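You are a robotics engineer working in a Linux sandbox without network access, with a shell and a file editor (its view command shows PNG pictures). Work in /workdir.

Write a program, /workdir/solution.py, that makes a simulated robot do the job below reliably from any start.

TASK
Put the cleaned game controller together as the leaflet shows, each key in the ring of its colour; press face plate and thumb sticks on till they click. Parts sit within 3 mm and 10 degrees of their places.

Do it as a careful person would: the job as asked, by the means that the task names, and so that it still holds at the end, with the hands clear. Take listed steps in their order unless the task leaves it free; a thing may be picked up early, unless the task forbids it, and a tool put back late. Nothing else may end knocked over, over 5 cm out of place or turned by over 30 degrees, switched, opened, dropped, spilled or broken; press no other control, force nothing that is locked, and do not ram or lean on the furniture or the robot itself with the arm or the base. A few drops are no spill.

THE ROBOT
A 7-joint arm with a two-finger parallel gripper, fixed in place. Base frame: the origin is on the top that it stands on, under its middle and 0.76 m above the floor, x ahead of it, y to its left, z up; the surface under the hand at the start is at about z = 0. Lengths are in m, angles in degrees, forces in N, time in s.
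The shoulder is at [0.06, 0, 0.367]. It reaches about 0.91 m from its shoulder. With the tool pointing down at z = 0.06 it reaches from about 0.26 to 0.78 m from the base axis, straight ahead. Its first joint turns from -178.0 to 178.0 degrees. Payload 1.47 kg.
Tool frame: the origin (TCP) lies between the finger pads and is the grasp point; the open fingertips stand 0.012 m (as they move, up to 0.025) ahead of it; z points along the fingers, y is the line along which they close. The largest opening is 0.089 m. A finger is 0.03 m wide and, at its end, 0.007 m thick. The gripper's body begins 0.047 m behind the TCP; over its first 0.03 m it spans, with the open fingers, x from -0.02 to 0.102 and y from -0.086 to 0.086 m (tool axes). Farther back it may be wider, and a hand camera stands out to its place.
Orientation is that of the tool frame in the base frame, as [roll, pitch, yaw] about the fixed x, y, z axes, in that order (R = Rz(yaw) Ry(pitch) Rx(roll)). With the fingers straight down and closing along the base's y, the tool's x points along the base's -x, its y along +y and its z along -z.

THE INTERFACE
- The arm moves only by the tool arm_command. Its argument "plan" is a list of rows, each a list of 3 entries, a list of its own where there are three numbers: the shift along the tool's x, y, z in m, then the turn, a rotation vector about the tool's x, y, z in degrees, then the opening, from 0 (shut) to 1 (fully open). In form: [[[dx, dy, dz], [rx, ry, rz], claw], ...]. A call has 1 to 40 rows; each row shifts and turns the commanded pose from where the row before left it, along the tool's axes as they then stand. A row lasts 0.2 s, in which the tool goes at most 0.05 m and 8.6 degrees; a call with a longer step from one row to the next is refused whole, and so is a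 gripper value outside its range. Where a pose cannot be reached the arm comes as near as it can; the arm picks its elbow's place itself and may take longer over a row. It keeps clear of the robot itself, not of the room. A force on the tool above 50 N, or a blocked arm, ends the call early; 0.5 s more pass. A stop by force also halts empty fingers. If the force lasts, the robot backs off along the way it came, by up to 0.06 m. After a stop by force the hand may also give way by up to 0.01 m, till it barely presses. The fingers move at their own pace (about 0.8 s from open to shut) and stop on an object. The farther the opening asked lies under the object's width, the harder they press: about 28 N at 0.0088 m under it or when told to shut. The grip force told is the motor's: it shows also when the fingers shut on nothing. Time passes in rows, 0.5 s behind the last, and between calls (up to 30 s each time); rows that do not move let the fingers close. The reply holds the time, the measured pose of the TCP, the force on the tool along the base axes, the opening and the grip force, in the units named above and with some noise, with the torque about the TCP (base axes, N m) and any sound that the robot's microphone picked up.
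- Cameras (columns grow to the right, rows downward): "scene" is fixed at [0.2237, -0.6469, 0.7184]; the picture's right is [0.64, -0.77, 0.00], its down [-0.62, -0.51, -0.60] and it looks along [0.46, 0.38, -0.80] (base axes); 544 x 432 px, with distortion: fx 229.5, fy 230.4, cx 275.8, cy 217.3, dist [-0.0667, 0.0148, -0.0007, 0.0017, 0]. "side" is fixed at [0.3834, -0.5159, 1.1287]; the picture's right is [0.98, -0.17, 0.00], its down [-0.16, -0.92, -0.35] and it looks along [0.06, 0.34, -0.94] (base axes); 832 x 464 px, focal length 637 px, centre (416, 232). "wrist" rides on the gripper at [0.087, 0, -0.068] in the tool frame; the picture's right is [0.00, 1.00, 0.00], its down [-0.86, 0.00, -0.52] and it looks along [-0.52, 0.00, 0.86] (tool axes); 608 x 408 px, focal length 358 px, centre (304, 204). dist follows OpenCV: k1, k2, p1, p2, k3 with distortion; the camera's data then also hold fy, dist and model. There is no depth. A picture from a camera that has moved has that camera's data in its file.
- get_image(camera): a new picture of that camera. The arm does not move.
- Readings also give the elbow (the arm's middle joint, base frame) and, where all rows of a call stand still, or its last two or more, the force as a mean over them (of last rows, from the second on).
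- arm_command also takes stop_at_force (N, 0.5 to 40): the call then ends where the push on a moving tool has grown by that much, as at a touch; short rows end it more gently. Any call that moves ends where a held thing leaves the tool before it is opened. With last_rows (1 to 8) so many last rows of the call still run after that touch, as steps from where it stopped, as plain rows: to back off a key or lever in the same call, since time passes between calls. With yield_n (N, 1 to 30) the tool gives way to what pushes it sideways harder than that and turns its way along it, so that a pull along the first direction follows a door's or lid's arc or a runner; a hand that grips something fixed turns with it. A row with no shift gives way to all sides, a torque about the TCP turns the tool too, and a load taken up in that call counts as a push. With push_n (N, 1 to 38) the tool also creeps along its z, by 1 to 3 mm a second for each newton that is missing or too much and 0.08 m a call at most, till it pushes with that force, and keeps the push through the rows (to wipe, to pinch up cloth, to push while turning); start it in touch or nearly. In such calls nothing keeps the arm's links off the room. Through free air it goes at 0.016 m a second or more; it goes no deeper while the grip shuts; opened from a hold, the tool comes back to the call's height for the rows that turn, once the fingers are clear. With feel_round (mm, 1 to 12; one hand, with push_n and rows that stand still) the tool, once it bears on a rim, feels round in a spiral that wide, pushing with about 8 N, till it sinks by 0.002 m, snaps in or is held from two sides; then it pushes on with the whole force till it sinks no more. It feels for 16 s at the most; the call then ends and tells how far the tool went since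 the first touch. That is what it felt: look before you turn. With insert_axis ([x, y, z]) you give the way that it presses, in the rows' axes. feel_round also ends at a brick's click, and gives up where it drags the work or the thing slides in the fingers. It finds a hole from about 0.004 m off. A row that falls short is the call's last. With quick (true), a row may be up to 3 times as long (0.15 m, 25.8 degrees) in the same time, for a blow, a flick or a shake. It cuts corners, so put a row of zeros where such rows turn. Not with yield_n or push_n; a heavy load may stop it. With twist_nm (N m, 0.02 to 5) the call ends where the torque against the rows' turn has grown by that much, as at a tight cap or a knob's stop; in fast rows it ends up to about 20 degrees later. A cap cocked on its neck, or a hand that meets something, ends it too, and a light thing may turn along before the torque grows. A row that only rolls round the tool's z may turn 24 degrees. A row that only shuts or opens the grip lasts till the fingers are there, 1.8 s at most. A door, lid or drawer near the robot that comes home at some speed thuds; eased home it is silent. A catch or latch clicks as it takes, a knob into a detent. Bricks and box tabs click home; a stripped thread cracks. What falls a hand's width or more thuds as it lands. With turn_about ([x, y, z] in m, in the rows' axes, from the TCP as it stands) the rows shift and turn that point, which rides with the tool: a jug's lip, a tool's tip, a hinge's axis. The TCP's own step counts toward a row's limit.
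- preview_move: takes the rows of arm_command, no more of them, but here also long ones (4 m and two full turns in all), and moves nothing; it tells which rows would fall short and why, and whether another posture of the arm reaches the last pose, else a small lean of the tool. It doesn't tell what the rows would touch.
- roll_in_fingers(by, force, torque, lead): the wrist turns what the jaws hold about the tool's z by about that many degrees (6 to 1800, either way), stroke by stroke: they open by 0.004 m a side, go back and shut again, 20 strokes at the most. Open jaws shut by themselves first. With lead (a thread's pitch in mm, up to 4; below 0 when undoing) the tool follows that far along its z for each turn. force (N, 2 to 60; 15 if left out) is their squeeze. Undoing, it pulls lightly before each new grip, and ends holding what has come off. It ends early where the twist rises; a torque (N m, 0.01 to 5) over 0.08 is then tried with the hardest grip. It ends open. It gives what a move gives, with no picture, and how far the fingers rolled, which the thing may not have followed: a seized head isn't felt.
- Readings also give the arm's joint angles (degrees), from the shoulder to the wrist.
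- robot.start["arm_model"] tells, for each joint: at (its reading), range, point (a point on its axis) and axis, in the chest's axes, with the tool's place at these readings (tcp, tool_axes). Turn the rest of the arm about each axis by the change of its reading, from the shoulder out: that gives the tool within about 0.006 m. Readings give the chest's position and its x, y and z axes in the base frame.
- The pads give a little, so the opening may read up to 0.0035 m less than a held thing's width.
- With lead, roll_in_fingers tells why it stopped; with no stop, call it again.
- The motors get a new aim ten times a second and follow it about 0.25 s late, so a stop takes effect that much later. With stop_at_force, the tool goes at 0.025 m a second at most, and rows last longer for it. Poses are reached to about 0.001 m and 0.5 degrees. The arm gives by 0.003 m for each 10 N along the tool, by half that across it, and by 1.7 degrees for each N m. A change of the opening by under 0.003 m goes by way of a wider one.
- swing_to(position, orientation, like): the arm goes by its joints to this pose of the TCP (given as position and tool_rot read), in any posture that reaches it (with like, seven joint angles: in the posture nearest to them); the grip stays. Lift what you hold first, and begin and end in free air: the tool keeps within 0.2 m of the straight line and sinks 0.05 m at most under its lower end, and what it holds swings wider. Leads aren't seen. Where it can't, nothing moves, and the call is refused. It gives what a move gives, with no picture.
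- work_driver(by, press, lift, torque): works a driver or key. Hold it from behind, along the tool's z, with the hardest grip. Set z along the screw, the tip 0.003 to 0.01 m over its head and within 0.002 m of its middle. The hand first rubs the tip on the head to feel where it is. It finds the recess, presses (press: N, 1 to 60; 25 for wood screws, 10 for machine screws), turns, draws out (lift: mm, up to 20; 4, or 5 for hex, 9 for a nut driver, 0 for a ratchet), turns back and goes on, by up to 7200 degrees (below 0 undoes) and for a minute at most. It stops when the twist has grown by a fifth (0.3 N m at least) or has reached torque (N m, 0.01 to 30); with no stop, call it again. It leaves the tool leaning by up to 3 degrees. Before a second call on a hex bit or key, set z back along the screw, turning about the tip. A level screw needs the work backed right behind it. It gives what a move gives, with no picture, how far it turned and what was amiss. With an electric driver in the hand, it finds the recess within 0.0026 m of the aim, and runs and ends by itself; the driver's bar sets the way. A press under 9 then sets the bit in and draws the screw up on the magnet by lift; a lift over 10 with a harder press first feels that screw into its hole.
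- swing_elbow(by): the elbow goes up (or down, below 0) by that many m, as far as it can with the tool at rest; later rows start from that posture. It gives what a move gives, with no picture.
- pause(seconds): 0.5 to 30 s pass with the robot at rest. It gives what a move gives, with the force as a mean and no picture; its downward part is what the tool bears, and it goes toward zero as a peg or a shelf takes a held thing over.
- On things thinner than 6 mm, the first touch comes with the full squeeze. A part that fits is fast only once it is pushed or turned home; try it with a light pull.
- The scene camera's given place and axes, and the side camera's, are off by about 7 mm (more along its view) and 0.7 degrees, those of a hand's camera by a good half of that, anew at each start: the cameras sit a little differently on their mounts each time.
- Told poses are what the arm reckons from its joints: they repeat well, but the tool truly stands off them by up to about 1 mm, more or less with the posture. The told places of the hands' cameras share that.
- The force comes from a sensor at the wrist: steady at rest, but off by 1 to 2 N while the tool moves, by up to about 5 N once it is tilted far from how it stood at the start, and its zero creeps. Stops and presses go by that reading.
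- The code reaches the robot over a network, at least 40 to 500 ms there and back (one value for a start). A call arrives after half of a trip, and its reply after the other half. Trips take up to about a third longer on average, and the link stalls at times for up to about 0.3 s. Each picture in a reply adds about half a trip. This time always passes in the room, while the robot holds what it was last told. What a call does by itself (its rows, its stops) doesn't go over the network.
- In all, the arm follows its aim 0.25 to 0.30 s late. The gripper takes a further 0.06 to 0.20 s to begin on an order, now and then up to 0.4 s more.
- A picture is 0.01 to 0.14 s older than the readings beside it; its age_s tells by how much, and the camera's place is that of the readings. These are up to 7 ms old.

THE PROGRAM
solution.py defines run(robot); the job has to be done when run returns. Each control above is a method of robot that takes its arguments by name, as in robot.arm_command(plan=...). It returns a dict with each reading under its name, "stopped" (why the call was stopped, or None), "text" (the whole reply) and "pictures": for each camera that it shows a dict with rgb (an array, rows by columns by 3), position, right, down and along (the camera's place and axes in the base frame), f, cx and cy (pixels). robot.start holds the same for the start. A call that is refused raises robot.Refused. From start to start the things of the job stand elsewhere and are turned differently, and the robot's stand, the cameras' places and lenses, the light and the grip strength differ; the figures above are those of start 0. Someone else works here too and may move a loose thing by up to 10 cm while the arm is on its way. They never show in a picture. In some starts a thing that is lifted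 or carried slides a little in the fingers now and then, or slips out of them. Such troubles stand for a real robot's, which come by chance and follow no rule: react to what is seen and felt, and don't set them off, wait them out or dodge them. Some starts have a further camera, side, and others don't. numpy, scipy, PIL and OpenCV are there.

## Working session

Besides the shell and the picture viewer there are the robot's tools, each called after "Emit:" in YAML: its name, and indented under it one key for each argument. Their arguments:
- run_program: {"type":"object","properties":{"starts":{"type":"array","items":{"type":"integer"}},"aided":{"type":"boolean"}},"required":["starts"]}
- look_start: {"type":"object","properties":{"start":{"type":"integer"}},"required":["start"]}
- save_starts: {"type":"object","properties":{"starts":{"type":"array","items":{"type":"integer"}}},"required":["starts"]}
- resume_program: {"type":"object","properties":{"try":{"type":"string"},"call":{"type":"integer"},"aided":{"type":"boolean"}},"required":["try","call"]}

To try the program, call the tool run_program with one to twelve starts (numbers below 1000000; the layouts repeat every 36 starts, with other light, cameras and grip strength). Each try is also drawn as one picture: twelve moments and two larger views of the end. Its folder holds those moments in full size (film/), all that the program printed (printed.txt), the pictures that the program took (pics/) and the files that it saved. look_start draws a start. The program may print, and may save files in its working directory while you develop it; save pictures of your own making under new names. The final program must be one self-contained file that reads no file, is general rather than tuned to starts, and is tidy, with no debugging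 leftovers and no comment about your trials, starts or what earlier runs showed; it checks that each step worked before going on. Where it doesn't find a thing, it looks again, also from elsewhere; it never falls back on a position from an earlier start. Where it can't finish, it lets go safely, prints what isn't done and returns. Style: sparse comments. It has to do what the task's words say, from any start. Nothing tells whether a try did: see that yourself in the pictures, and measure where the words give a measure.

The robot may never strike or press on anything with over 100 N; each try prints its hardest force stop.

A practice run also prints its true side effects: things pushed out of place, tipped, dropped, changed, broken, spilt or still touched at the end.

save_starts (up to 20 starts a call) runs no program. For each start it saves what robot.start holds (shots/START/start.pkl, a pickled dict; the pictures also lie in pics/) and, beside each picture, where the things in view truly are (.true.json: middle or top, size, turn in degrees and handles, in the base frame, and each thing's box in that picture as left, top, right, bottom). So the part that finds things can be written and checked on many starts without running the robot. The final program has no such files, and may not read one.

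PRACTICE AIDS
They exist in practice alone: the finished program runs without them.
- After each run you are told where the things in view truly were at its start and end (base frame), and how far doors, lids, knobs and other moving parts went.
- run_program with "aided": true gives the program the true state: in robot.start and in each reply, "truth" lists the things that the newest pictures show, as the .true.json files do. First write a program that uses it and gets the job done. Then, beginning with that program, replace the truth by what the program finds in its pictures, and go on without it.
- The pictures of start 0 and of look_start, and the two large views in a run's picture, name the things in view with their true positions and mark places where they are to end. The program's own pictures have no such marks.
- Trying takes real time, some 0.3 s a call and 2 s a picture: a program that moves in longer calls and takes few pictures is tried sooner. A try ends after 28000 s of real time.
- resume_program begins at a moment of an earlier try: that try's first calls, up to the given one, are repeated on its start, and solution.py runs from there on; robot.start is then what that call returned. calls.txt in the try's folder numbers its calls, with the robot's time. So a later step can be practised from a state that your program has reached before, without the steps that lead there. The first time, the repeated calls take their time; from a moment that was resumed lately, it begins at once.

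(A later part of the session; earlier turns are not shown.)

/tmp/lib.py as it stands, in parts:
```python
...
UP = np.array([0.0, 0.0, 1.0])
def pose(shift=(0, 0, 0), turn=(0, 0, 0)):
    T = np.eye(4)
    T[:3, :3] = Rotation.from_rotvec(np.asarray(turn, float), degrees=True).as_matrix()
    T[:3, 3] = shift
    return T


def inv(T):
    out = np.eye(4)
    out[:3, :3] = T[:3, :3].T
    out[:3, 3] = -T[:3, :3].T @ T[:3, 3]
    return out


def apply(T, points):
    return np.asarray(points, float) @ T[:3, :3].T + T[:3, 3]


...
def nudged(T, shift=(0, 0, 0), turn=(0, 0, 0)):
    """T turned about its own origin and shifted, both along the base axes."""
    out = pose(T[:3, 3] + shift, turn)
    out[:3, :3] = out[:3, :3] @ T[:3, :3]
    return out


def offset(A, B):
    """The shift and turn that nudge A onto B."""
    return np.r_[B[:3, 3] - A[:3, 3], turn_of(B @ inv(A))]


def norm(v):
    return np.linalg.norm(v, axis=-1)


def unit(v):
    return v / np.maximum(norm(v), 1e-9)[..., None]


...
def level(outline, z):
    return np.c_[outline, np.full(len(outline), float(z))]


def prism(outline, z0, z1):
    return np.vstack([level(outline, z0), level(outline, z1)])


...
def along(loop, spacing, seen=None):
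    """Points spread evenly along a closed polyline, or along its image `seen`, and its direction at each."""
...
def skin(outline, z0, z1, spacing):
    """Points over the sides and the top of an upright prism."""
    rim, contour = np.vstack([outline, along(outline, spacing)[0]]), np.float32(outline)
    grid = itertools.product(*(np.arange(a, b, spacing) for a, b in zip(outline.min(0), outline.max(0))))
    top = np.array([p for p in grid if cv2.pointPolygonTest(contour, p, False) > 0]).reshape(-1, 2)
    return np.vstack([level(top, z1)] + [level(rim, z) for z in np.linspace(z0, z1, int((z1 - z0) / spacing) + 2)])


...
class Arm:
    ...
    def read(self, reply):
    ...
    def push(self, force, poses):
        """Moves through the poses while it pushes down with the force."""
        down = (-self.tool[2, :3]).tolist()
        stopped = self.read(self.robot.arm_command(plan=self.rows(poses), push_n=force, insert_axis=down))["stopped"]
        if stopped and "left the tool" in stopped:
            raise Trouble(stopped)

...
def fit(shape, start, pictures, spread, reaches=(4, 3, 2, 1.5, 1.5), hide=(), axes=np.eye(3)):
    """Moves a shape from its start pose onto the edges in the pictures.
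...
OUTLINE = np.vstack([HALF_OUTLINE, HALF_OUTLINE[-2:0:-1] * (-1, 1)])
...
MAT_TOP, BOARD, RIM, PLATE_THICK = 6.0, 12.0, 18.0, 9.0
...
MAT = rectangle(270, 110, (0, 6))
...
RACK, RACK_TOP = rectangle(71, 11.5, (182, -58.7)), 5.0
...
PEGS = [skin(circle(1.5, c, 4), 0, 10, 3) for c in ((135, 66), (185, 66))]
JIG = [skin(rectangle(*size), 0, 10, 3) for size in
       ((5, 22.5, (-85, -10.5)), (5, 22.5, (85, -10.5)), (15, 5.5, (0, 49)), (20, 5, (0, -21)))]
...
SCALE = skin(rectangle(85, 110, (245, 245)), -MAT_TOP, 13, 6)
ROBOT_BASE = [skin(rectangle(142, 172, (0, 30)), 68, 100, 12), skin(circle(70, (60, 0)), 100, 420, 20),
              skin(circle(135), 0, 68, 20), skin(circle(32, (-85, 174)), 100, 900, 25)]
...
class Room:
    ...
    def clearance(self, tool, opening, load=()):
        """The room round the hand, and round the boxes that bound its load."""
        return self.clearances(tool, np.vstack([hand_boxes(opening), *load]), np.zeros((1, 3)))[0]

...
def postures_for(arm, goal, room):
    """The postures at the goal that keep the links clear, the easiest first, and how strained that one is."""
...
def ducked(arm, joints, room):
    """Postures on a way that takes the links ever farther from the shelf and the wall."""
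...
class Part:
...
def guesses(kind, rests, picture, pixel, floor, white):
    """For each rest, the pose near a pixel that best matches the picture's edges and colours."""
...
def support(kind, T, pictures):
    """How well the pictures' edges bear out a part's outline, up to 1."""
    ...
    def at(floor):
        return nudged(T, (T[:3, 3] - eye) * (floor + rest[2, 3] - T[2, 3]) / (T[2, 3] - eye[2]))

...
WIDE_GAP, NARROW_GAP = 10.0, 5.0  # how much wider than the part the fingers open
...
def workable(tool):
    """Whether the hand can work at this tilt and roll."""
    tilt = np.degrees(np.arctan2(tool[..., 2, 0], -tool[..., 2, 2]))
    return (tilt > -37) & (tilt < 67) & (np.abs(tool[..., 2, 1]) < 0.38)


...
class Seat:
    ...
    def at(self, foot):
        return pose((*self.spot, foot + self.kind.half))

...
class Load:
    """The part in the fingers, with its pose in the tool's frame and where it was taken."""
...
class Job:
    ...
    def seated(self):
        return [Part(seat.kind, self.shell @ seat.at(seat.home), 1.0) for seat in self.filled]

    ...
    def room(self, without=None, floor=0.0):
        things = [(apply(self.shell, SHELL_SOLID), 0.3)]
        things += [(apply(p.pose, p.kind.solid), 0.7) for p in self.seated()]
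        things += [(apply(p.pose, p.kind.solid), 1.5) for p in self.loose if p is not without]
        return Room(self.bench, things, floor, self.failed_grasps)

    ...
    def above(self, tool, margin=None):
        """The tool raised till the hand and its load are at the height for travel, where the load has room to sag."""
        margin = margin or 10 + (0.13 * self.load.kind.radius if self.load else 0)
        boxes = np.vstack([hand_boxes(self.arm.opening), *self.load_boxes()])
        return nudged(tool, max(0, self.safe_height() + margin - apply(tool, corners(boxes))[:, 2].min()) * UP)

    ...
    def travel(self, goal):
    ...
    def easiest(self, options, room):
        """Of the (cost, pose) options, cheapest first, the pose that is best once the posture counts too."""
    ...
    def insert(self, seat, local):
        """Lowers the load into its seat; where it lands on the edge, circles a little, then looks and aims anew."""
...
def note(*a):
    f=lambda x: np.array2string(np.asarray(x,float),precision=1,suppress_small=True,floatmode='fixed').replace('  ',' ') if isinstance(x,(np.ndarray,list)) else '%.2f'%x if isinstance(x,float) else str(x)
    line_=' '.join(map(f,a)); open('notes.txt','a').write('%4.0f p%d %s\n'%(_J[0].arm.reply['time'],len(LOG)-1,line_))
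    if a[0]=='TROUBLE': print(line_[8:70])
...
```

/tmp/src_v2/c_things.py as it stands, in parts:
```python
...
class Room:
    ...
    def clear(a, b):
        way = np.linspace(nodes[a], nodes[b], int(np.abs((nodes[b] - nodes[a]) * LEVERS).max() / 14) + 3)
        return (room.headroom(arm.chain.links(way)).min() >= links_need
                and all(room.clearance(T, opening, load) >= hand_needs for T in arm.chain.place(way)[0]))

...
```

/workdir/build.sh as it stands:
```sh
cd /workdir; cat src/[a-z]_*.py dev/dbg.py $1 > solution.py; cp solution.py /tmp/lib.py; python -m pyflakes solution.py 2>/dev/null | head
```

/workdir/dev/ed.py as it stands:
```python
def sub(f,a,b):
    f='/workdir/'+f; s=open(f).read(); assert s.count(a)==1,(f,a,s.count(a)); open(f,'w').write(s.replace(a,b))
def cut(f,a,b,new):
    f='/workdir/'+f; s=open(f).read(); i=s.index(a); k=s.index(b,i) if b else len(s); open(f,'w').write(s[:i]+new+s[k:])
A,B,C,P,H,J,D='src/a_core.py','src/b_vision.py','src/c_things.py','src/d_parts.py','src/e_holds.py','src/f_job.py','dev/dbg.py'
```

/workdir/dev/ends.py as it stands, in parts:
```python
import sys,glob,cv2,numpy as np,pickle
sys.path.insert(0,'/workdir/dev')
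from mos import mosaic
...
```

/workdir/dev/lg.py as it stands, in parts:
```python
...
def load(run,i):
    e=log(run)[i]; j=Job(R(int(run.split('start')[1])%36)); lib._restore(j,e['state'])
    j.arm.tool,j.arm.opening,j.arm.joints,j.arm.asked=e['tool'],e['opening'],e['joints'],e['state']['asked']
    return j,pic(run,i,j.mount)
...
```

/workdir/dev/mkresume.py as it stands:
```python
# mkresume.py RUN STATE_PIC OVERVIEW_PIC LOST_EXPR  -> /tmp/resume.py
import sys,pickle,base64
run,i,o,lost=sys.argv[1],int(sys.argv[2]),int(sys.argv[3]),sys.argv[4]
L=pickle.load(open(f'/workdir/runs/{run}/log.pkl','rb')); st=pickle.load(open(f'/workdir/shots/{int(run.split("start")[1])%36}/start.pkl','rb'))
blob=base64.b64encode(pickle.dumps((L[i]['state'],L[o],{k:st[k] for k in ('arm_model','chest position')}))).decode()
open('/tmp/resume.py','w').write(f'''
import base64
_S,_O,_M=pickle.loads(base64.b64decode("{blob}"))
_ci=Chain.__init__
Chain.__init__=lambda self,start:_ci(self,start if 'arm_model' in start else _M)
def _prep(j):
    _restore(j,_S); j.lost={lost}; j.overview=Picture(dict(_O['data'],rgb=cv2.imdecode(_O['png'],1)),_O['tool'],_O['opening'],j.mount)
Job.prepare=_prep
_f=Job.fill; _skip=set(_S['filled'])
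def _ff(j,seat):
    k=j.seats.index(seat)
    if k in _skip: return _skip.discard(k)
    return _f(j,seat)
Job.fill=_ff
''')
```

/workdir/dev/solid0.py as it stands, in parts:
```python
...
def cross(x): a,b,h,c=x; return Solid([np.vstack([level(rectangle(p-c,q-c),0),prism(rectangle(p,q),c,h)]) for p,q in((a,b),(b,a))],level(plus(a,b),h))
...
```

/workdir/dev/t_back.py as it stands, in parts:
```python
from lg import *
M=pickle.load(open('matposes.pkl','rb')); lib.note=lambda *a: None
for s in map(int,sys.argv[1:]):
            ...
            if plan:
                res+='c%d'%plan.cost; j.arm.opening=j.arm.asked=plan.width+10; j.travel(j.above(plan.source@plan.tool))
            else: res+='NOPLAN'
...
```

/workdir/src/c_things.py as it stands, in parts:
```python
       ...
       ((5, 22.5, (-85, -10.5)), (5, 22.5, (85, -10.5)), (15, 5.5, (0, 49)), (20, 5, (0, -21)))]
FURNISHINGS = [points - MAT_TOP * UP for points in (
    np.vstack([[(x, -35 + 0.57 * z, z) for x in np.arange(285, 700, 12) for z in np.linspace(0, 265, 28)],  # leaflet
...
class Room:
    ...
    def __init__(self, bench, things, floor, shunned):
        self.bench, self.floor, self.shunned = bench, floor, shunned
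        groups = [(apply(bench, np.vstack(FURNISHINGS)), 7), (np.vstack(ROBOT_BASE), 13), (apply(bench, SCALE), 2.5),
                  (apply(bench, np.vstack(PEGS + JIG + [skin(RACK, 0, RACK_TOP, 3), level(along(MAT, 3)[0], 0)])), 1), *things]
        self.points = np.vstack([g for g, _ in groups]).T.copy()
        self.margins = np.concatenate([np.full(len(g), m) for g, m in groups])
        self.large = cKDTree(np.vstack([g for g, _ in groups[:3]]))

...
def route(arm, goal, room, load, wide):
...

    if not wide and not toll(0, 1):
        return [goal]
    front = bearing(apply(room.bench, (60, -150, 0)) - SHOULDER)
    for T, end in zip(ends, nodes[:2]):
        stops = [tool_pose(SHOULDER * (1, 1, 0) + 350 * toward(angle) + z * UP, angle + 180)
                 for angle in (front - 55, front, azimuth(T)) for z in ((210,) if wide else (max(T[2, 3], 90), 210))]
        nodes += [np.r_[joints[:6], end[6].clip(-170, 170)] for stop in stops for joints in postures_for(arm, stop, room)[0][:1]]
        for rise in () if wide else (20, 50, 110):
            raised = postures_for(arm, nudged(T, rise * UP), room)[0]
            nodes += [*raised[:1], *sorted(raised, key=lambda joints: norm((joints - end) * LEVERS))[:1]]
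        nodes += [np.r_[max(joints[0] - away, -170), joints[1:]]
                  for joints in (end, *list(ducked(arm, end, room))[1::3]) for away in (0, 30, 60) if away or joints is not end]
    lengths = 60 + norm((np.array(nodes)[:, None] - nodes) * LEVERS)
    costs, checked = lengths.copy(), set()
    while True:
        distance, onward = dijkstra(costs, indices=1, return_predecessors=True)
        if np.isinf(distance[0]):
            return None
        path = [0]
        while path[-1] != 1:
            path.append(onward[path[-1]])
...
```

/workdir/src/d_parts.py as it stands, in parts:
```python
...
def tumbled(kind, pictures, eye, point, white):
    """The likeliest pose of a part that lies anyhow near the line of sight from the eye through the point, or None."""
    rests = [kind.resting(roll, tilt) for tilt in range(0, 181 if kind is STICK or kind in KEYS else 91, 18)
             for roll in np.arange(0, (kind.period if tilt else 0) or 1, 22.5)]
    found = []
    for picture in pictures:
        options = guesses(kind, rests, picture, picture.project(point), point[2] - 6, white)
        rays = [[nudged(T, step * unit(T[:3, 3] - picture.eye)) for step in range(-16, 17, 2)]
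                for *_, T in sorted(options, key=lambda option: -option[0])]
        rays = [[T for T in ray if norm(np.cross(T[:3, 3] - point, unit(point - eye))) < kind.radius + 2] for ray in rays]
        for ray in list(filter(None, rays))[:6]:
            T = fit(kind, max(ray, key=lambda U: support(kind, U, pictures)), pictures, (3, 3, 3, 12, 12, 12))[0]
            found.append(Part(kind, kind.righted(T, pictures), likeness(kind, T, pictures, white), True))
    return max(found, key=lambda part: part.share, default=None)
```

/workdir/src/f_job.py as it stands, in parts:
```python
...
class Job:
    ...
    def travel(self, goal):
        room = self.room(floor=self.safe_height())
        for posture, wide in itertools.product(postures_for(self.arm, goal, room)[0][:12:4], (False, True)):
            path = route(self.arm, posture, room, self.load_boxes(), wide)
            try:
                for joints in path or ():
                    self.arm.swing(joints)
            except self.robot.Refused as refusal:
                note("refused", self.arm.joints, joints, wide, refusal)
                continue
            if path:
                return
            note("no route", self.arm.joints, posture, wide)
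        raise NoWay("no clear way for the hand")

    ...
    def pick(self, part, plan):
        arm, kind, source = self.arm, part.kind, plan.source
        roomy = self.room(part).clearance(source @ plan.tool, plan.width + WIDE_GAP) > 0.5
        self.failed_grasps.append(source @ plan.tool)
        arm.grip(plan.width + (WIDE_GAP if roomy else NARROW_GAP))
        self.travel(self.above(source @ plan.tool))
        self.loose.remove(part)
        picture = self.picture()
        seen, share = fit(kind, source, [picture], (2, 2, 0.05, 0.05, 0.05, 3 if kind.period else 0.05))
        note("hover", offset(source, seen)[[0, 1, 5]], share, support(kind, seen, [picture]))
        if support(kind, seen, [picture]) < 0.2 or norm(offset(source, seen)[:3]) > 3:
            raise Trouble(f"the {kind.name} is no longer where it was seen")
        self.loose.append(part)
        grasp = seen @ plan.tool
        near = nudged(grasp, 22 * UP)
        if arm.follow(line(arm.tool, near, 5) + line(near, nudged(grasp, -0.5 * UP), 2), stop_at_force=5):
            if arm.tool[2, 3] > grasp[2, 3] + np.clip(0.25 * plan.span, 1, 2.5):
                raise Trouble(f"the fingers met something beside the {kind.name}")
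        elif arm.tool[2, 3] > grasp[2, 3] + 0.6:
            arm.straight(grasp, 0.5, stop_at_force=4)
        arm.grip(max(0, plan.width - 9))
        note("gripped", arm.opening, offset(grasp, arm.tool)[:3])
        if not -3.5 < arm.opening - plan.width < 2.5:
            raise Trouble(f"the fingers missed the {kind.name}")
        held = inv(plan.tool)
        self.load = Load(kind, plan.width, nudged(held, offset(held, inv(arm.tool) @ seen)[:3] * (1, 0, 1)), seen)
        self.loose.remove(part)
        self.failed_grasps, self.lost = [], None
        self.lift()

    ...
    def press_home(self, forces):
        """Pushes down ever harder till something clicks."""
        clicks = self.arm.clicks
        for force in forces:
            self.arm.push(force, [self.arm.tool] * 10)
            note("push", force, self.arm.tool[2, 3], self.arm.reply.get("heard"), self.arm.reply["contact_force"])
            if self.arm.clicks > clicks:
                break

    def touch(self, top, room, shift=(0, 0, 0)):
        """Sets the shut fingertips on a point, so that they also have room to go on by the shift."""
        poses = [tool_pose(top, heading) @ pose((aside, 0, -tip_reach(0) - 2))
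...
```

```bash
cd /workdir; grep -n " 56[3-8]\.[0-9] s" runs/051_start309/calls.txt; cp solution.py /tmp/keep.py; cat > solution.py <<'EOF'
def run(robot):
    def show(r,tag):
        print(tag,r['position'],r['contact_force'],r.get('heard'))
        for t in robot.get_image(camera='wrist').get('truth',[]):
            if 'stick' in str(t.get('name')): print('  ',t)
    show(robot.start,'start')
    for f in (11,15):
        r=robot.arm_command(plan=[[[0,0,0],[0,0,0],0.11]]*8,push_n=f); show(r,f)
EOF
```

```text
296:296 563.6 s arm_command
297:297 566.2 s arm_command
298:298 568.0 s arm_command
```

Emit:
resume_program:
  try: "051_start309"
  call: 297
  aided: true

```text
start 309: the program ran to its end; ended at 571 s after 5 calls; force stops 0; side effects: gp stick0 is still touched; picture: runs/052_start309/film.png
truly, at the start (base frame, m): 
truly, at the end (base frame, m): rumble motor middle [0.391, -0.023, 0.017], turned 149.0 degrees; rumble motor middle [0.479, -0.111, 0.017], turned -91.0 degrees; orange battery middle [0.473, -0.028, 0.017], turned 135.0 degrees; yellow push key middle [0.514, -0.059, 0.028], turned -96.0 degrees; red push key middle [0.514, -0.078, 0.028], turned -24.0 degrees; green push key middle [0.495, -0.078, 0.028], turned 71.0 degrees; blue push key middle [0.494, -0.059, 0.028], turned -159.0 degrees; cross key middle [0.433, 0.002, 0.028], turned 135.0 degrees; face plate middle [0.455, -0.046, 0.029], turned -45.0 degrees; thumb stick middle [0.468, -0.061, 0.036], turned 170.0 degrees; thumb stick middle [0.441, -0.034, 0.037], turned 90.0 degrees; controller shell middle [0.455, -0.046, 0.022], turned -45.0 degrees; blue work mat middle [0.46, -0.042, 0.008], turned -45.0 degrees; measuring jug middle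 [0.622, 0.127, 0.073], turned -35.0 degrees; kitchen scale middle [0.803, -0.046, 0.009], turned -45.0 degrees; soap dispenser middle [0.452, 0.325, 0.06], turned -45.0 degrees
truly, parts that move: right bench drawer slides from 0 (shut) to 310 (open) mm: 0 at the start, 0 to 0 on the way, 0 at the end; kitchen scale tare button slides from 0 (shut) to 2 (open) mm: -0 at the start, -0 to -0 on the way, -0 at the end; left bench drawer slides from 0 (shut) to 310 (open) mm: 0 at the start, 0 to 0 on the way, 0 at the end
start [0.4685, -0.0603, 0.0632] [-2.1, 1.4, 8.8] snap
11 [0.4685, -0.0601, 0.0617] [-3.3, 0.3, 11.0] None
15 [0.4686, -0.0602, 0.0615] [-4.4, 0.6, 13.9] None
```

```bash
cd /workdir; cat > /tmp/e.py <<'EOF'
import sys; sys.path.insert(0,'/workdir/dev')
from ed import *
sub(J,'''"""Pushes down ever harder till something clicks."""''','''"""Pushes down ever harder till something clicks, and then on to the stop."""''')
sub(J,'''            if self.arm.clicks > clicks:
                break
''','''            if self.arm.clicks > clicks:
                self.arm.push(force, [self.arm.tool] * 10)
                note("on", self.arm.tool[2, 3], self.arm.reply["contact_force"])
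                break
''')
EOF
python /tmp/e.py; python dev/mkresume.py 051_start310 70 65 None; sh build.sh /tmp/resume.py
```

```text
(no output)
```

Emit:
resume_program:
  try: "051_start310"
  call: 279

```text
start 310: the program ran to its end; ended at 886 s after 171 calls; force stops 0; side effects: none; picture: runs/053_start310/film.png
truly, at the start (base frame, m): rumble motor middle [0.545, -0.245, 0.013], turned 44.0 degrees; rumble motor middle [0.547, -0.172, 0.013], turned -12.0 degrees; orange battery middle [0.344, -0.302, 0.007], turned -62.0 degrees; yellow push key middle [0.578, -0.322, 0.01], turned -45.0 degrees; red push key middle [0.459, -0.29, 0.005], turned 135.0 degrees; green push key middle [0.586, -0.019, 0.01], turned -29.0 degrees; blue push key middle [0.463, -0.238, 0.016], turned -102.0 degrees; cross key middle [0.442, -0.389, 0.01], turned 58.0 degrees; face plate middle [0.256, 0.082, 0.011], turned -45.0 degrees; thumb stick middle [0.603, -0.148, 0.018], turned -23.0 degrees; thumb stick middle [0.593, -0.202, 0.018], turned -174.0 degrees
truly, at the end (base frame, m): 
truly, parts that move: right bench drawer slides from 0 (shut) to 310 (open) mm: 0 at the start, 0 to 0 on the way, 0 at the end; kitchen scale tare button slides from 0 (shut) to 2 (open) mm: -0 at the start, -0 to -0 on the way, -0 at the end
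the held thing left the tool; the commanded pose is now the me
filled 11 clicks 3 cpu 43
```

```bash
cd /workdir; cat runs/053_start310/notes.txt | cut -c1-120
```

```text
 563 p2 found green key [140.3 251.0  3.9] 0.02 0.76
 563 p2 restage green key 0.02 0.00 [11.7 0.0 17.3] 13.49 [ 0.0 85.0 10.3] 16.22 16.22
 575 p3 hover [0.0 0.4 0.0] 0.74 0.71
 581 p3 gripped 10.90 [-0.1 0.1 -0.6]
 584 p3 no route [-4.2 49.7 2.6 85.2 20.4 54.4 56.2] [ 0.5 22.5 -3.3 133.0 22.1 41.9 23.4] False
 584 p3 no route [-4.2 49.7 2.6 85.2 20.4 54.4 56.2] [ 0.5 22.5 -3.3 133.0 22.1 41.9 23.4] True
 584 p3 no route [-4.2 49.7 2.6 85.2 20.4 54.4 56.2] [ 10.7 23.1 -13.3 132.6 27.6 43.5 19.4] False
 584 p3 no route [-4.2 49.7 2.6 85.2 20.4 54.4 56.2] [ 10.7 23.1 -13.3 132.6 27.6 43.5 19.4] True
 607 p5 found green key [ 0.6 85.2 10.5] 0.01 0.71
 607 p5 hold [10.5 0.0 23.2] 0.00 10.80 7.09 12.98
 616 p6 hover [ 0.4 0.4 -0.0] 0.93 0.74
 621 p6 gripped 10.90 [ 0.5 0.3 -0.6]
 628 p7 in hand [-0.2 -0.2 0.4 -1.6] 0.91
 628 p7 shell [-0.5 0.7 -0.0 0.4] 0.91
 633 p7 down [ 0.5 -0.0] 11.98 14.20
 641 p8 shell [-0.3 1.0 0.3 0.6] 0.88
 641 p8 sits green key [ 0.6 -0.1 0.1] 0.82 0.01
 643 p9 shell [-0.4 0.9 -0.1 0.5] 0.87
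 643 p9 sits green key [0.2 0.8 0.0] 0.63 0.08
 645 p10 shell [-0.7 0.9 -0.2 0.5] 0.93
 645 p10 sits battery [ 0.1 -0.3 0.4] 0.89 0.05
 645 p10 sits motor [0.6 0.4 0.0] 0.84 0.06
 645 p10 sits motor [ 0.4 0.2 -0.0] 0.87 0.06
 645 p10 sits cross key [-0.4 -0.1 -1.6] 0.51 0.02
 645 p10 sits blue key [-0.0 -0.8 -0.1] 0.78 0.04
 645 p10 sits red key [-0.1 0.0 -0.0] 0.52 0.11
 645 p10 sits yellow key [ 0.4 -0.8 0.0] 0.75 0.01
 645 p10 sits green key [ 0.4 -0.5 0.0] 0.49 0.07
 647 p11 plate [-182.3  0.2  6.1] 0.11 0.88 True
 647 p11 found face plate [-182.3  0.2  6.1] 0.11 0.88
 647 p11 hold [ -0.0 -13.5 20.3] -8.00 58.20 11.42 9.75
 650 p12 hover [ 0.0 0.1 -0.0] 0.67 0.84
 656 p12 gripped 58.90 [-0.3 -0.3 -0.7]
 660 p13 in hand [-2.6 0.0 3.1 -0.1 -1.8 0.4] 0.82
 660 p13 shell [0.1 1.1 0.0 0.1] 0.83
 666 p13 down [0.1 0.2] 18.64 24.50
 673 p14 shell [ 0.3 1.2 1.4 -0.2] 0.92
 673 p14 sits face plate [ 0.0 -0.0 0.0] 0.86 0.02
 676 p15 shell [-0.0 1.5 0.9 -0.3] 0.90
 676 p15 sits face plate [-0.0 0.0 -0.0] 0.85 0.02
 681 p17 found thumb stick [225.9 82.7 12.4] 0.01 0.66
 681 p17 hold [ 1.1 0.0 27.3] -8.00 18.80 7.38 9.62
 688 p18 hover [-0.0 0.0 0.0] 0.86 0.68
 694 p18 gripped 18.90 [-0.5 0.2 -1.1]
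 700 p18 TROUBLE the held thing left the tool; the commanded pose is now the measured one
 708 p19 changes []
 723 p21 found thumb stick [256.9 37.3 12.2] 0.01 0.65
 723 p21 hold [-8.3 0.0 31.1] -16.00 18.80 3.94 19.42
 735 p22 hover [-0.2 -0.5 0.0] 0.95 0.75
 741 p22 gripped 18.00 [ 0.2 -0.2 0.5]
 748 p23 in hand [-0.4 -0.4 1.2 0.3] 0.91
 748 p23 shell [ 0.1 1.3 1.2 -0.4] 0.71
 754 p23 down [0.4 0.1] 22.48 27.50
 757 p23 push 7 68.90 None [-3.1 0.6 6.9]
 759 p23 push 11 63.70 snap [-4.6 1.5 12.7]
 762 p23 on 63.70 [-4.1 1.4 9.9]
 772 p24 shell [ 0.3 1.3 1.4 -0.2] 0.93
 772 p24 sits thumb stick [ 0.2 -0.4 0.1] 0.79 0.05
 775 p25 shell [-0.0 1.5 1.3 -0.2] 0.86
 775 p25 sits thumb stick [ 0.6 -0.9 0.0] 0.75 0.04
 791 p28 found thumb stick [140.4 99.4  8.1] 74.48 0.52
 791 p28 restage thumb stick 74.48 0.00 [-7.4 0.0 24.7] 4.67 [130.0  0.0 12.4] 22.57 22.57
 805 p29 hover [-0.5 -0.2 -0.0] 0.84 0.69
 812 p29 gripped 18.90 [-0.5 -0.1 0.4]
 835 p31 found thumb stick [128.8  1.0 12.0] 0.02 0.80
 835 p31 hold [ 0.0 0.0 27.4] 0.00 18.80 7.20 8.43
 842 p32 hover [-0.2 0.2 -0.0] 0.91 0.76
 848 p32 gripped 18.90 [ 0.6 0.1 -0.5]
 852 p33 in hand [-0.0 -0.0 0.6 1.7] 0.94
 852 p33 shell [ 0.4 0.9 1.0 -0.2] 0.93
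 858 p33 down [0.2 0.1] 23.76 27.50
 860 p33 push 7 67.70 None [-3.0 0.1 6.6]
 863 p33 push 11 65.00 None [-3.1 -0.6 9.5]
 866 p33 push 15 62.50 snap [-6.3 1.2 16.7]
 868 p33 on 62.40 [-4.8 -0.1 13.6]
 879 p34 shell [0.6 0.4 1.5 0.0] 0.96
 879 p34 sits thumb stick [0.5 0.0 0.0] 0.79 0.02
 883 p35 shell [ 0.7 0.3 1.2 -0.0] 0.85
 883 p35 sits thumb stick [ 0.9 -0.4 -0.0] 0.77 0.01
 884 p36 shell [ 0.8 0.4 1.3 -0.1] 0.88
 884 p36 sits face plate [ 0.0 -0.0 0.0] 0.79 0.03
 884 p36 sits thumb stick [ 0.5 -0.7 0.0] 0.74 0.02
 884 p36 sits thumb stick [ 0.8 -0.4 -0.1] 0.68 0.00
```

View /workdir/runs/053_start310/film.png

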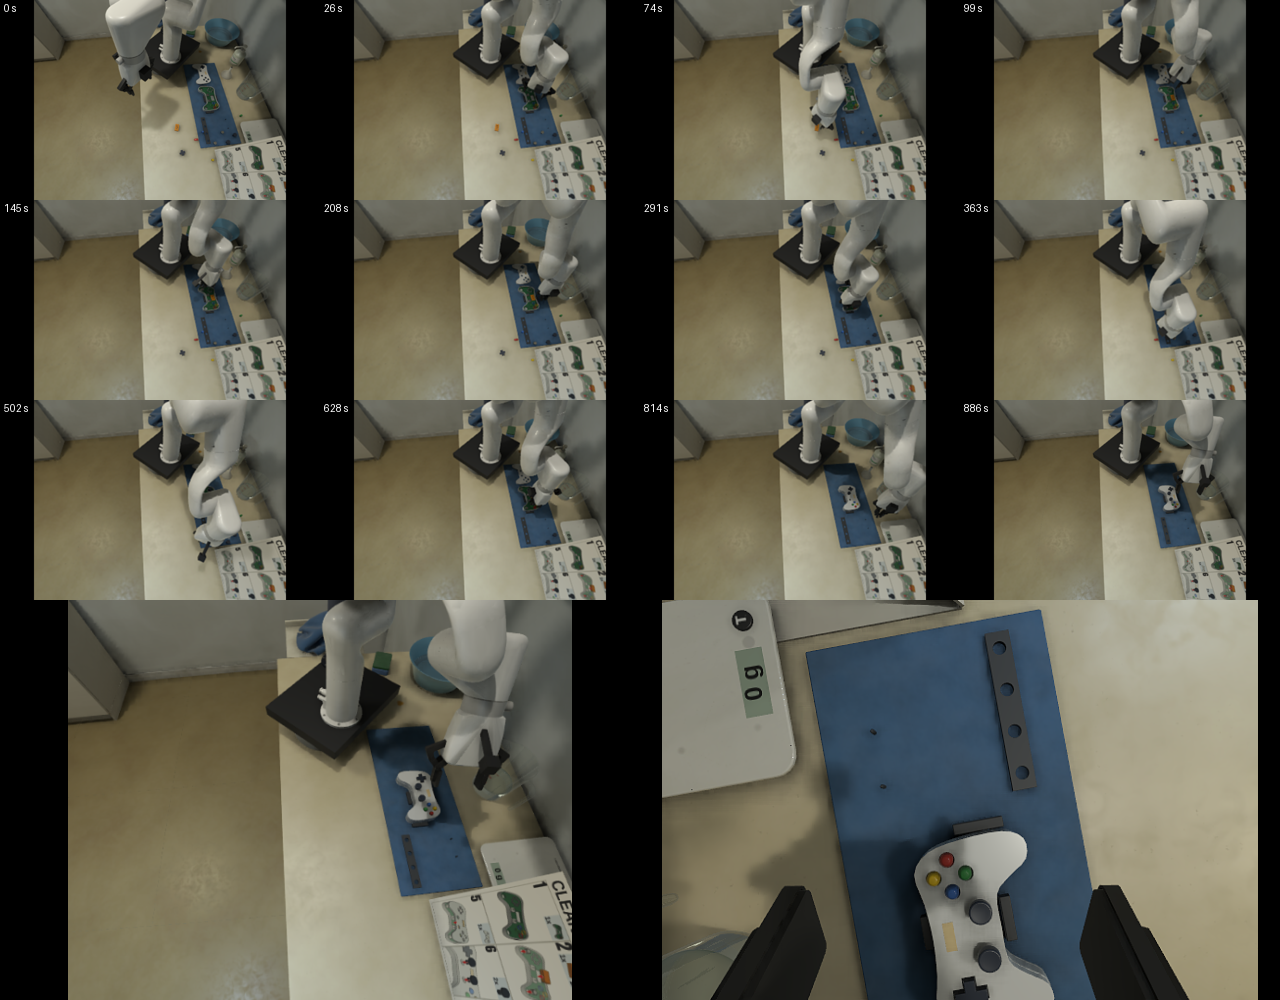

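```bash
cd /workdir; cat > /tmp/e.py <<'EOF'
import sys; sys.path.insert(0,'/workdir/dev')
from ed import *
sub(C,'''        for rise in () if wide else (20, 50, 110):
            raised = postures_for(arm, nudged(T, rise * UP), room)[0]
''','''        for rise, out in () if wide else ((20, 0), (50, 0), (110, 0), (10, 100)):
            raised = postures_for(arm, nudged(T, rise * UP - out * room.bench[:3, 1]), room)[0]
''')
EOF
python /tmp/e.py; sh build.sh; cd dev; python - <<'EOF'
s=open('t_back.py').read()
s=s.replace("j.travel(j.above(plan.source@plan.tool))","j.travel(j.above(plan.source@plan.tool)); j.load=Load(k,plan.width,inv(plan.tool),src); j.loose=[]; res+='>'; j.travel(j.above(plan.goal@plan.tool)); res+='ok%d'%len(NO)")
s=s.replace("lib.note=lambda *a: None","NO=[]; lib.note=lambda *a: NO.append(a) if a[0]=='no route' else None").replace("res=''","res=''; NO.clear()")
open('t_back.py','w').write(s)
EOF
(timeout 550 python t_back.py 22 0 18 > /tmp/o1 &  timeout 550 python t_back.py 5 30 11 > /tmp/o2; wait); cat /tmp/o1 /tmp/o2
```

```text
22 (141, 251):L190 c67>ok0 | (120, 280):L198 (None)c15>ok0 | (140, 300):L198 (None)c169>ok0 | (70, 200):L190 c24>ok0 | (100, 225):L190 c53>ok0 | (40, 140):L189 c13>ok0 | (-110, 170):L190 (None)c231>ok0 | (-130, 240):L250 (None)NOPLAN | (300, -45):L189 c10>ok0 | (275, 60):L190 (None)NOPLAN | (200, 125):L149 c13>ok0 | (380, -50):L189 c9>ok0
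0 (141, 251):L189 c67>ok0 | (120, 280):L190 (None)c15>ok0 | (140, 300):L198 (None)c167>ok0 | (70, 200):L189 c24>ok0 | (100, 225):L189 c53>ok0 | (40, 140):L190 c13>ok0 | (-110, 170):L190 (None)c186>ok0 | (-130, 240):L250 (None)NOPLAN | (300, -45):L190 c10>ok0 | (275, 60):L240 (None)NOPLAN | (200, 125):L190 c13>ok0 | (380, -50):L190 c8>ok0
18 (141, 251):L190 c67>ok0 | (120, 280):L190 (None)c15>ok0 | (140, 300):L198 (None)c169>ok0 | (70, 200):L189 c25>ok0 | (100, 225):L189 c53>ok0 | (40, 140):L190 c13>ok0 | (-110, 170):L239 (None)c237>ok0 | (-130, 240):no clear way | (300, -45):L189 c10>ok0 | (275, 60):L240 (None)NOPLAN | (200, 125):L190 c14>ok0 | (380, -50):L190 c9>ok0
5 (141, 251):L190 (106)c47>ok0 | (120, 280):L190 (None)c28>ok0 | (140, 300):L250 (None)c234>ok0 | (70, 200):L190 c23>ok0 | (100, 225):L190 c52>ok0 | (40, 140):L190 c12>ok0 | (-110, 170):L239 (None)c186>ok0 | (-130, 240):L250 (None)NOPLAN | (300, -45):L189 c13>ok0 | (275, 60):L190 (None)NOPLAN | (200, 125):L150 c15>ok0 | (380, -50):L189 (146)c36>ok0
30 (141, 251):L189 c69>ok0 | (120, 280):L198 (None)c17>ok0 | (140, 300):L198 (None)c171>ok0 | (70, 200):L189 c23>ok0 | (100, 225):L190 c52>ok0 | (40, 140):L189 c12>ok0 | (-110, 170):L240 (None)c201>ok0 | (-130, 240):L250 (None)NOPLAN | (300, -45):L189 c10>ok0 | (275, 60):L189 (None)NOPLAN | (200, 125):L149 c13>ok0 | (380, -50):L189 c23>ok0
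11 (141, 251):L190 c68>ok0 | (120, 280):L198 (None)c16>ok0 | (140, 300):L198 (None)c168>ok0 | (70, 200):L190 c24>ok0 | (100, 225):L189 c53>ok0 | (40, 140):L189 c13>ok0 | (-110, 170):L189 (None)c181>ok2 | (-130, 240):L250 (None)NOPLAN | (300, -45):L189 c10>ok0 | (275, 60):L189 (None)NOPLAN | (200, 125):L149 c13>ok0 | (380, -50):L190 c8>ok0
```

```bash
cd /workdir; cat > clean.py <<'EOF'
import ast,glob,re
src=''.join(open(f).read() for f in sorted(glob.glob('/workdir/src/[a-z]_*.py')))
lines=src.split('\n'); drop=set()
for n in ast.walk(ast.parse(src)):
    if isinstance(n,ast.Expr) and isinstance(n.value,ast.Call) and getattr(n.value.func,'id','')=='note':
        drop|=set(range(n.lineno-1,n.end_lineno))
out='\n'.join(l for i,l in enumerate(lines) if i not in drop).replace(' as refusal:',':')
ast.parse(out); open('/tmp/final.py','w').write(out)
for i,l in enumerate(out.split('\n')):
    if len(l)>120: print(i+1,len(l),l)
EOF
python clean.py; python -m pyflakes /tmp/final.py; wc /tmp/final.py
```

```text
590 127                   (apply(bench, np.vstack(PEGS + JIG + [skin(RACK, 0, RACK_TOP, 3), level(along(MAT, 3)[0], 0)])), 1), *things]
668 129         nodes += [np.r_[joints[:6], end[6].clip(-170, 170)] for stop in stops for joints in postures_for(arm, stop, room)[0][:1]]
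673 128                   for joints in (end, *list(ducked(arm, end, room))[1::3]) for away in (0, 30, 60) if away or joints is not end]
820 123              0.24, 0, [(0, 0), (0, 90), (0, 74.5), (0, 180)], [(pose(20.6 * UP), 0, 3.6, 18.8), (pose(6 * UP), 0, 6, 9.1)])
862 125     edged = cv2.GaussianBlur(norm(picture.field), (0, 0), 7 * size) - norm(cv2.GaussianBlur(picture.field, (0, 0), 7 * size))
930 122         fitted = fit(kind, nudged(at(levels.min() + 3), turn=16 * np.cross(uphill, UP)), pictures, (3, 3, 2, 6, 6, 10))[0]
1020 122         rays = [[T for T in ray if norm(np.cross(T[:3, 3] - point, unit(point - eye))) < kind.radius + 2] for ray in rays]
1156 130         return part.kind is self.kind and norm(error[:2]) < 2.5 and norm(error[3:]) < 12 and error[2] < self.entry - self.home - 2
1164 122         return norm(error[:3]) < 1.7 and abs(error[5]) < 7 and support(self, seen, [picture]) > 0.36 and off_colour < 0.25
1386 121         return ([apply(self.bench, q) for q in (*FURNISHINGS, *JIG, SCALE)] + [apply(self.shell, prism(OUTLINE, 0, RIM))]
1595 123         tool = self.easiest(sorted(((-20 * gap + norm((T[:3, 3] - top)[:2]), T) for gap, T in zip(gaps, poses) if gap > 0),
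1637 126             free = [(0, T) for T in tools if workable(T) and room.clearance(nudged(T, 2 * UP), load.width + NARROW_GAP) > 1.5]
 1745 11015 89168 /tmp/final.py
python3.13: No module named pyflakes
```

```bash
cd /workdir; cat > /tmp/e.py <<'EOF'
import sys; sys.path.insert(0,'/workdir/dev')
from ed import *
sub(C,'''        groups = [(apply(bench, np.vstack(FURNISHINGS)), 7), (np.vstack(ROBOT_BASE), 13), (apply(bench, SCALE), 2.5),
                  (apply(bench, np.vstack(PEGS + JIG + [skin(RACK, 0, RACK_TOP, 3), level(along(MAT, 3)[0], 0)])), 1), *things]
''','''        groups = [(apply(bench, np.vstack(FURNISHINGS)), 7), (np.vstack(ROBOT_BASE), 13), (apply(bench, SCALE), 2.5),
                  (apply(bench, FIXTURES), 1), *things]
''')
sub(C,'''FURNISHINGS = [''','''FIXTURES = np.vstack(PEGS + JIG + [skin(RACK, 0, RACK_TOP, 3), level(along(MAT, 3)[0], 0)])
FURNISHINGS = [''')
sub(C,'''        nodes += [np.r_[joints[:6], end[6].clip(-170, 170)] for stop in stops for joints in postures_for(arm, stop, room)[0][:1]]
''','''        nodes += [np.r_[joints[:6], end[6].clip(-170, 170)]
                  for stop in stops for joints in postures_for(arm, stop, room)[0][:1]]
''')
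sub(C,'''        nodes += [np.r_[max(joints[0] - away, -170), joints[1:]]
                  for joints in (end, *list(ducked(arm, end, room))[1::3]) for away in (0, 30, 60) if away or joints is not end]
''','''        low = list(ducked(arm, end, room))[1::3]
        nodes += low + [np.r_[max(joints[0] - away, -170), joints[1:]] for joints in (end, *low) for away in (30, 60)]
''')
sub(P,'''             0.24, 0, [(0, 0), (0, 90), (0, 74.5), (0, 180)], [(pose(20.6 * UP), 0, 3.6, 18.8), (pose(6 * UP), 0, 6, 9.1)])
''','''             0.24, 0, [(0, 0), (0, 90), (0, 74.5), (0, 180)],
             [(pose(20.6 * UP), 0, 3.6, 18.8), (pose(6 * UP), 0, 6, 9.1)])
''')
sub(P,'''    edged = cv2.GaussianBlur(norm(picture.field), (0, 0), 7 * size) - norm(cv2.GaussianBlur(picture.field, (0, 0), 7 * size))
''','''    any_way, one_way = (cv2.GaussianBlur(field, (0, 0), 7 * size) for field in (norm(picture.field), picture.field))
    edged = any_way - norm(one_way)
''')
sub(P,'''        fitted = fit(kind, nudged(at(levels.min() + 3), turn=16 * np.cross(uphill, UP)), pictures, (3, 3, 2, 6, 6, 10))[0]
''','''        leaning = nudged(at(levels.min() + 3), turn=16 * np.cross(uphill, UP))
        fitted = fit(kind, leaning, pictures, (3, 3, 2, 6, 6, 10))[0]
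''')
sub(P,'''    found = []
    for picture in pictures:
        options = guesses(kind, rests''','''    found, sight = [], unit(point - eye)
    for picture in pictures:
        options = guesses(kind, rests''')
sub(P,"norm(np.cross(T[:3, 3] - point, unit(point - eye)))","norm(np.cross(T[:3, 3] - point, sight))")
sub(J,'''        return part.kind is self.kind and norm(error[:2]) < 2.5 and norm(error[3:]) < 12 and error[2] < self.entry - self.home - 2
''','''        entered = self.home + error[2] < self.entry - 2
        return part.kind is self.kind and entered and norm(error[:2]) < 2.5 and norm(error[3:]) < 12
''')
sub(J,'''        return norm(error[:3]) < 1.7 and abs(error[5]) < 7 and support(self, seen, [picture]) > 0.36 and off_colour < 0.25
''','''        in_place = norm(error[:3]) < 1.7 and abs(error[5]) < 7
        return in_place and support(self, seen, [picture]) > 0.36 and off_colour < 0.25
''')
sub(J,'''        return ([apply(self.bench, q) for q in (*FURNISHINGS, *JIG, SCALE)] + [apply(self.shell, prism(OUTLINE, 0, RIM))]
                + ROBOT_BASE + [q for p in self.seated() + plates for q in p.pieces])
''','''        return [*(apply(self.bench, q) for q in (*FURNISHINGS, *JIG, SCALE)), *ROBOT_BASE,
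                apply(self.shell, prism(OUTLINE, 0, RIM)), *(q for p in self.seated() + plates for q in p.pieces)]
''')
sub(J,'''        tool = self.easiest(sorted(((-20 * gap + norm((T[:3, 3] - top)[:2]), T) for gap, T in zip(gaps, poses) if gap > 0),
                                   key=lambda option: option[0]), room)
''','''        options = [(norm((T[:3, 3] - top)[:2]) - 20 * gap, T) for gap, T in zip(gaps, poses) if gap > 0]
        tool = self.easiest(sorted(options, key=lambda option: option[0]), room)
''')
sub(J,'''            free = [(0, T) for T in tools if workable(T) and room.clearance(nudged(T, 2 * UP), load.width + NARROW_GAP) > 1.5]
''','''            free = [(0, T) for T in filter(workable, tools)
                    if room.clearance(nudged(T, 2 * UP), load.width + NARROW_GAP) > 1.5]
''')
EOF
python /tmp/e.py; python clean.py; sh build.sh; python - <<'EOF'
import ast,builtins,re
s=open('/tmp/final.py').read(); t=ast.parse(s)
names=[n.id for n in ast.walk(t) if isinstance(n,ast.Name) and isinstance(n.ctx,ast.Load)]+[n.attr for n in ast.walk(t) if isinstance(n,ast.Attribute) and isinstance(n.ctx,ast.Load)]
defs={n.name for n in ast.walk(t) if isinstance(n,(ast.FunctionDef,ast.ClassDef))}|{n.id for n in ast.walk(t) if isinstance(n,ast.Name) and isinstance(n.ctx,ast.Store)}|{n.attr for n in ast.walk(t) if isinstance(n,ast.Attribute) and isinstance(n.ctx,ast.Store)}
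print('unused',sorted(d for d in defs if d not in names))
imps={(a.asname or a.name) for n in ast.walk(t) if isinstance(n,(ast.Import,ast.ImportFrom)) for a in n.names}
args={a.arg for n in ast.walk(t) if isinstance(n,ast.arguments) for a in n.args+n.kwonlyargs+([n.vararg] if n.vararg else [])+([n.kwarg] if n.kwarg else [])}|{n.name for n in ast.walk(t) if isinstance(n,ast.ExceptHandler)}
print('unused imports',imps-set(names)); print('undefined',{n.id for n in ast.walk(t) if isinstance(n,ast.Name)}-defs-imps-args-set(dir(builtins)))
for f in ast.walk(t):
    if isinstance(f,ast.FunctionDef):
        st={n.id for n in ast.walk(f) if isinstance(n,ast.Name) and isinstance(n.ctx,ast.Store)}|{a.arg for a in f.args.args}
        ld={n.id for n in ast.walk(f) if isinstance(n,ast.Name) and isinstance(n.ctx,ast.Load)}
        if st-ld-{'_','self'}: print(f.name,st-ld-{'_','self'})
EOF
```

```text
unused ['_', '__init__', 'run']
unused imports set()
undefined set()
righted {'pictures'}
pick {'share'}
```

```bash
cd /workdir; cat > /tmp/e.py <<'EOF'
import sys; sys.path.insert(0,'/workdir/dev')
from ed import *
sub(J,"seen, share = fit(kind, source, [picture], (2, 2, 0.05, 0.05, 0.05, 3 if kind.period else 0.05))","seen = fit(kind, source, [picture], (2, 2, 0.05, 0.05, 0.05, 3 if kind.period else 0.05))[0]")
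sub(J,'''offset(source, seen)[[0, 1, 5]], share, support''','''offset(source, seen)[[0, 1, 5]], support''')
EOF
python /tmp/e.py; python clean.py; sh build.sh; cd dev; timeout 300 python t_reach.py 0 13 22
```

```text
0 [11, 31, 26, 6, 8, 8, 13, 13, 14, 9, 8] min 22 [20.0, 34.0, 36.0] [] 25
13 [10, 27, 26, 5, 8, 8, 13, 13, 9, 9, 8] min 50 [28.0, 38.0, 45.0] [] 17
22 [10, 27, 26, 5, 8, 8, 13, 13, 9, 9, 8] min 73 [28.0, 38.0, 45.0] [] 16
```

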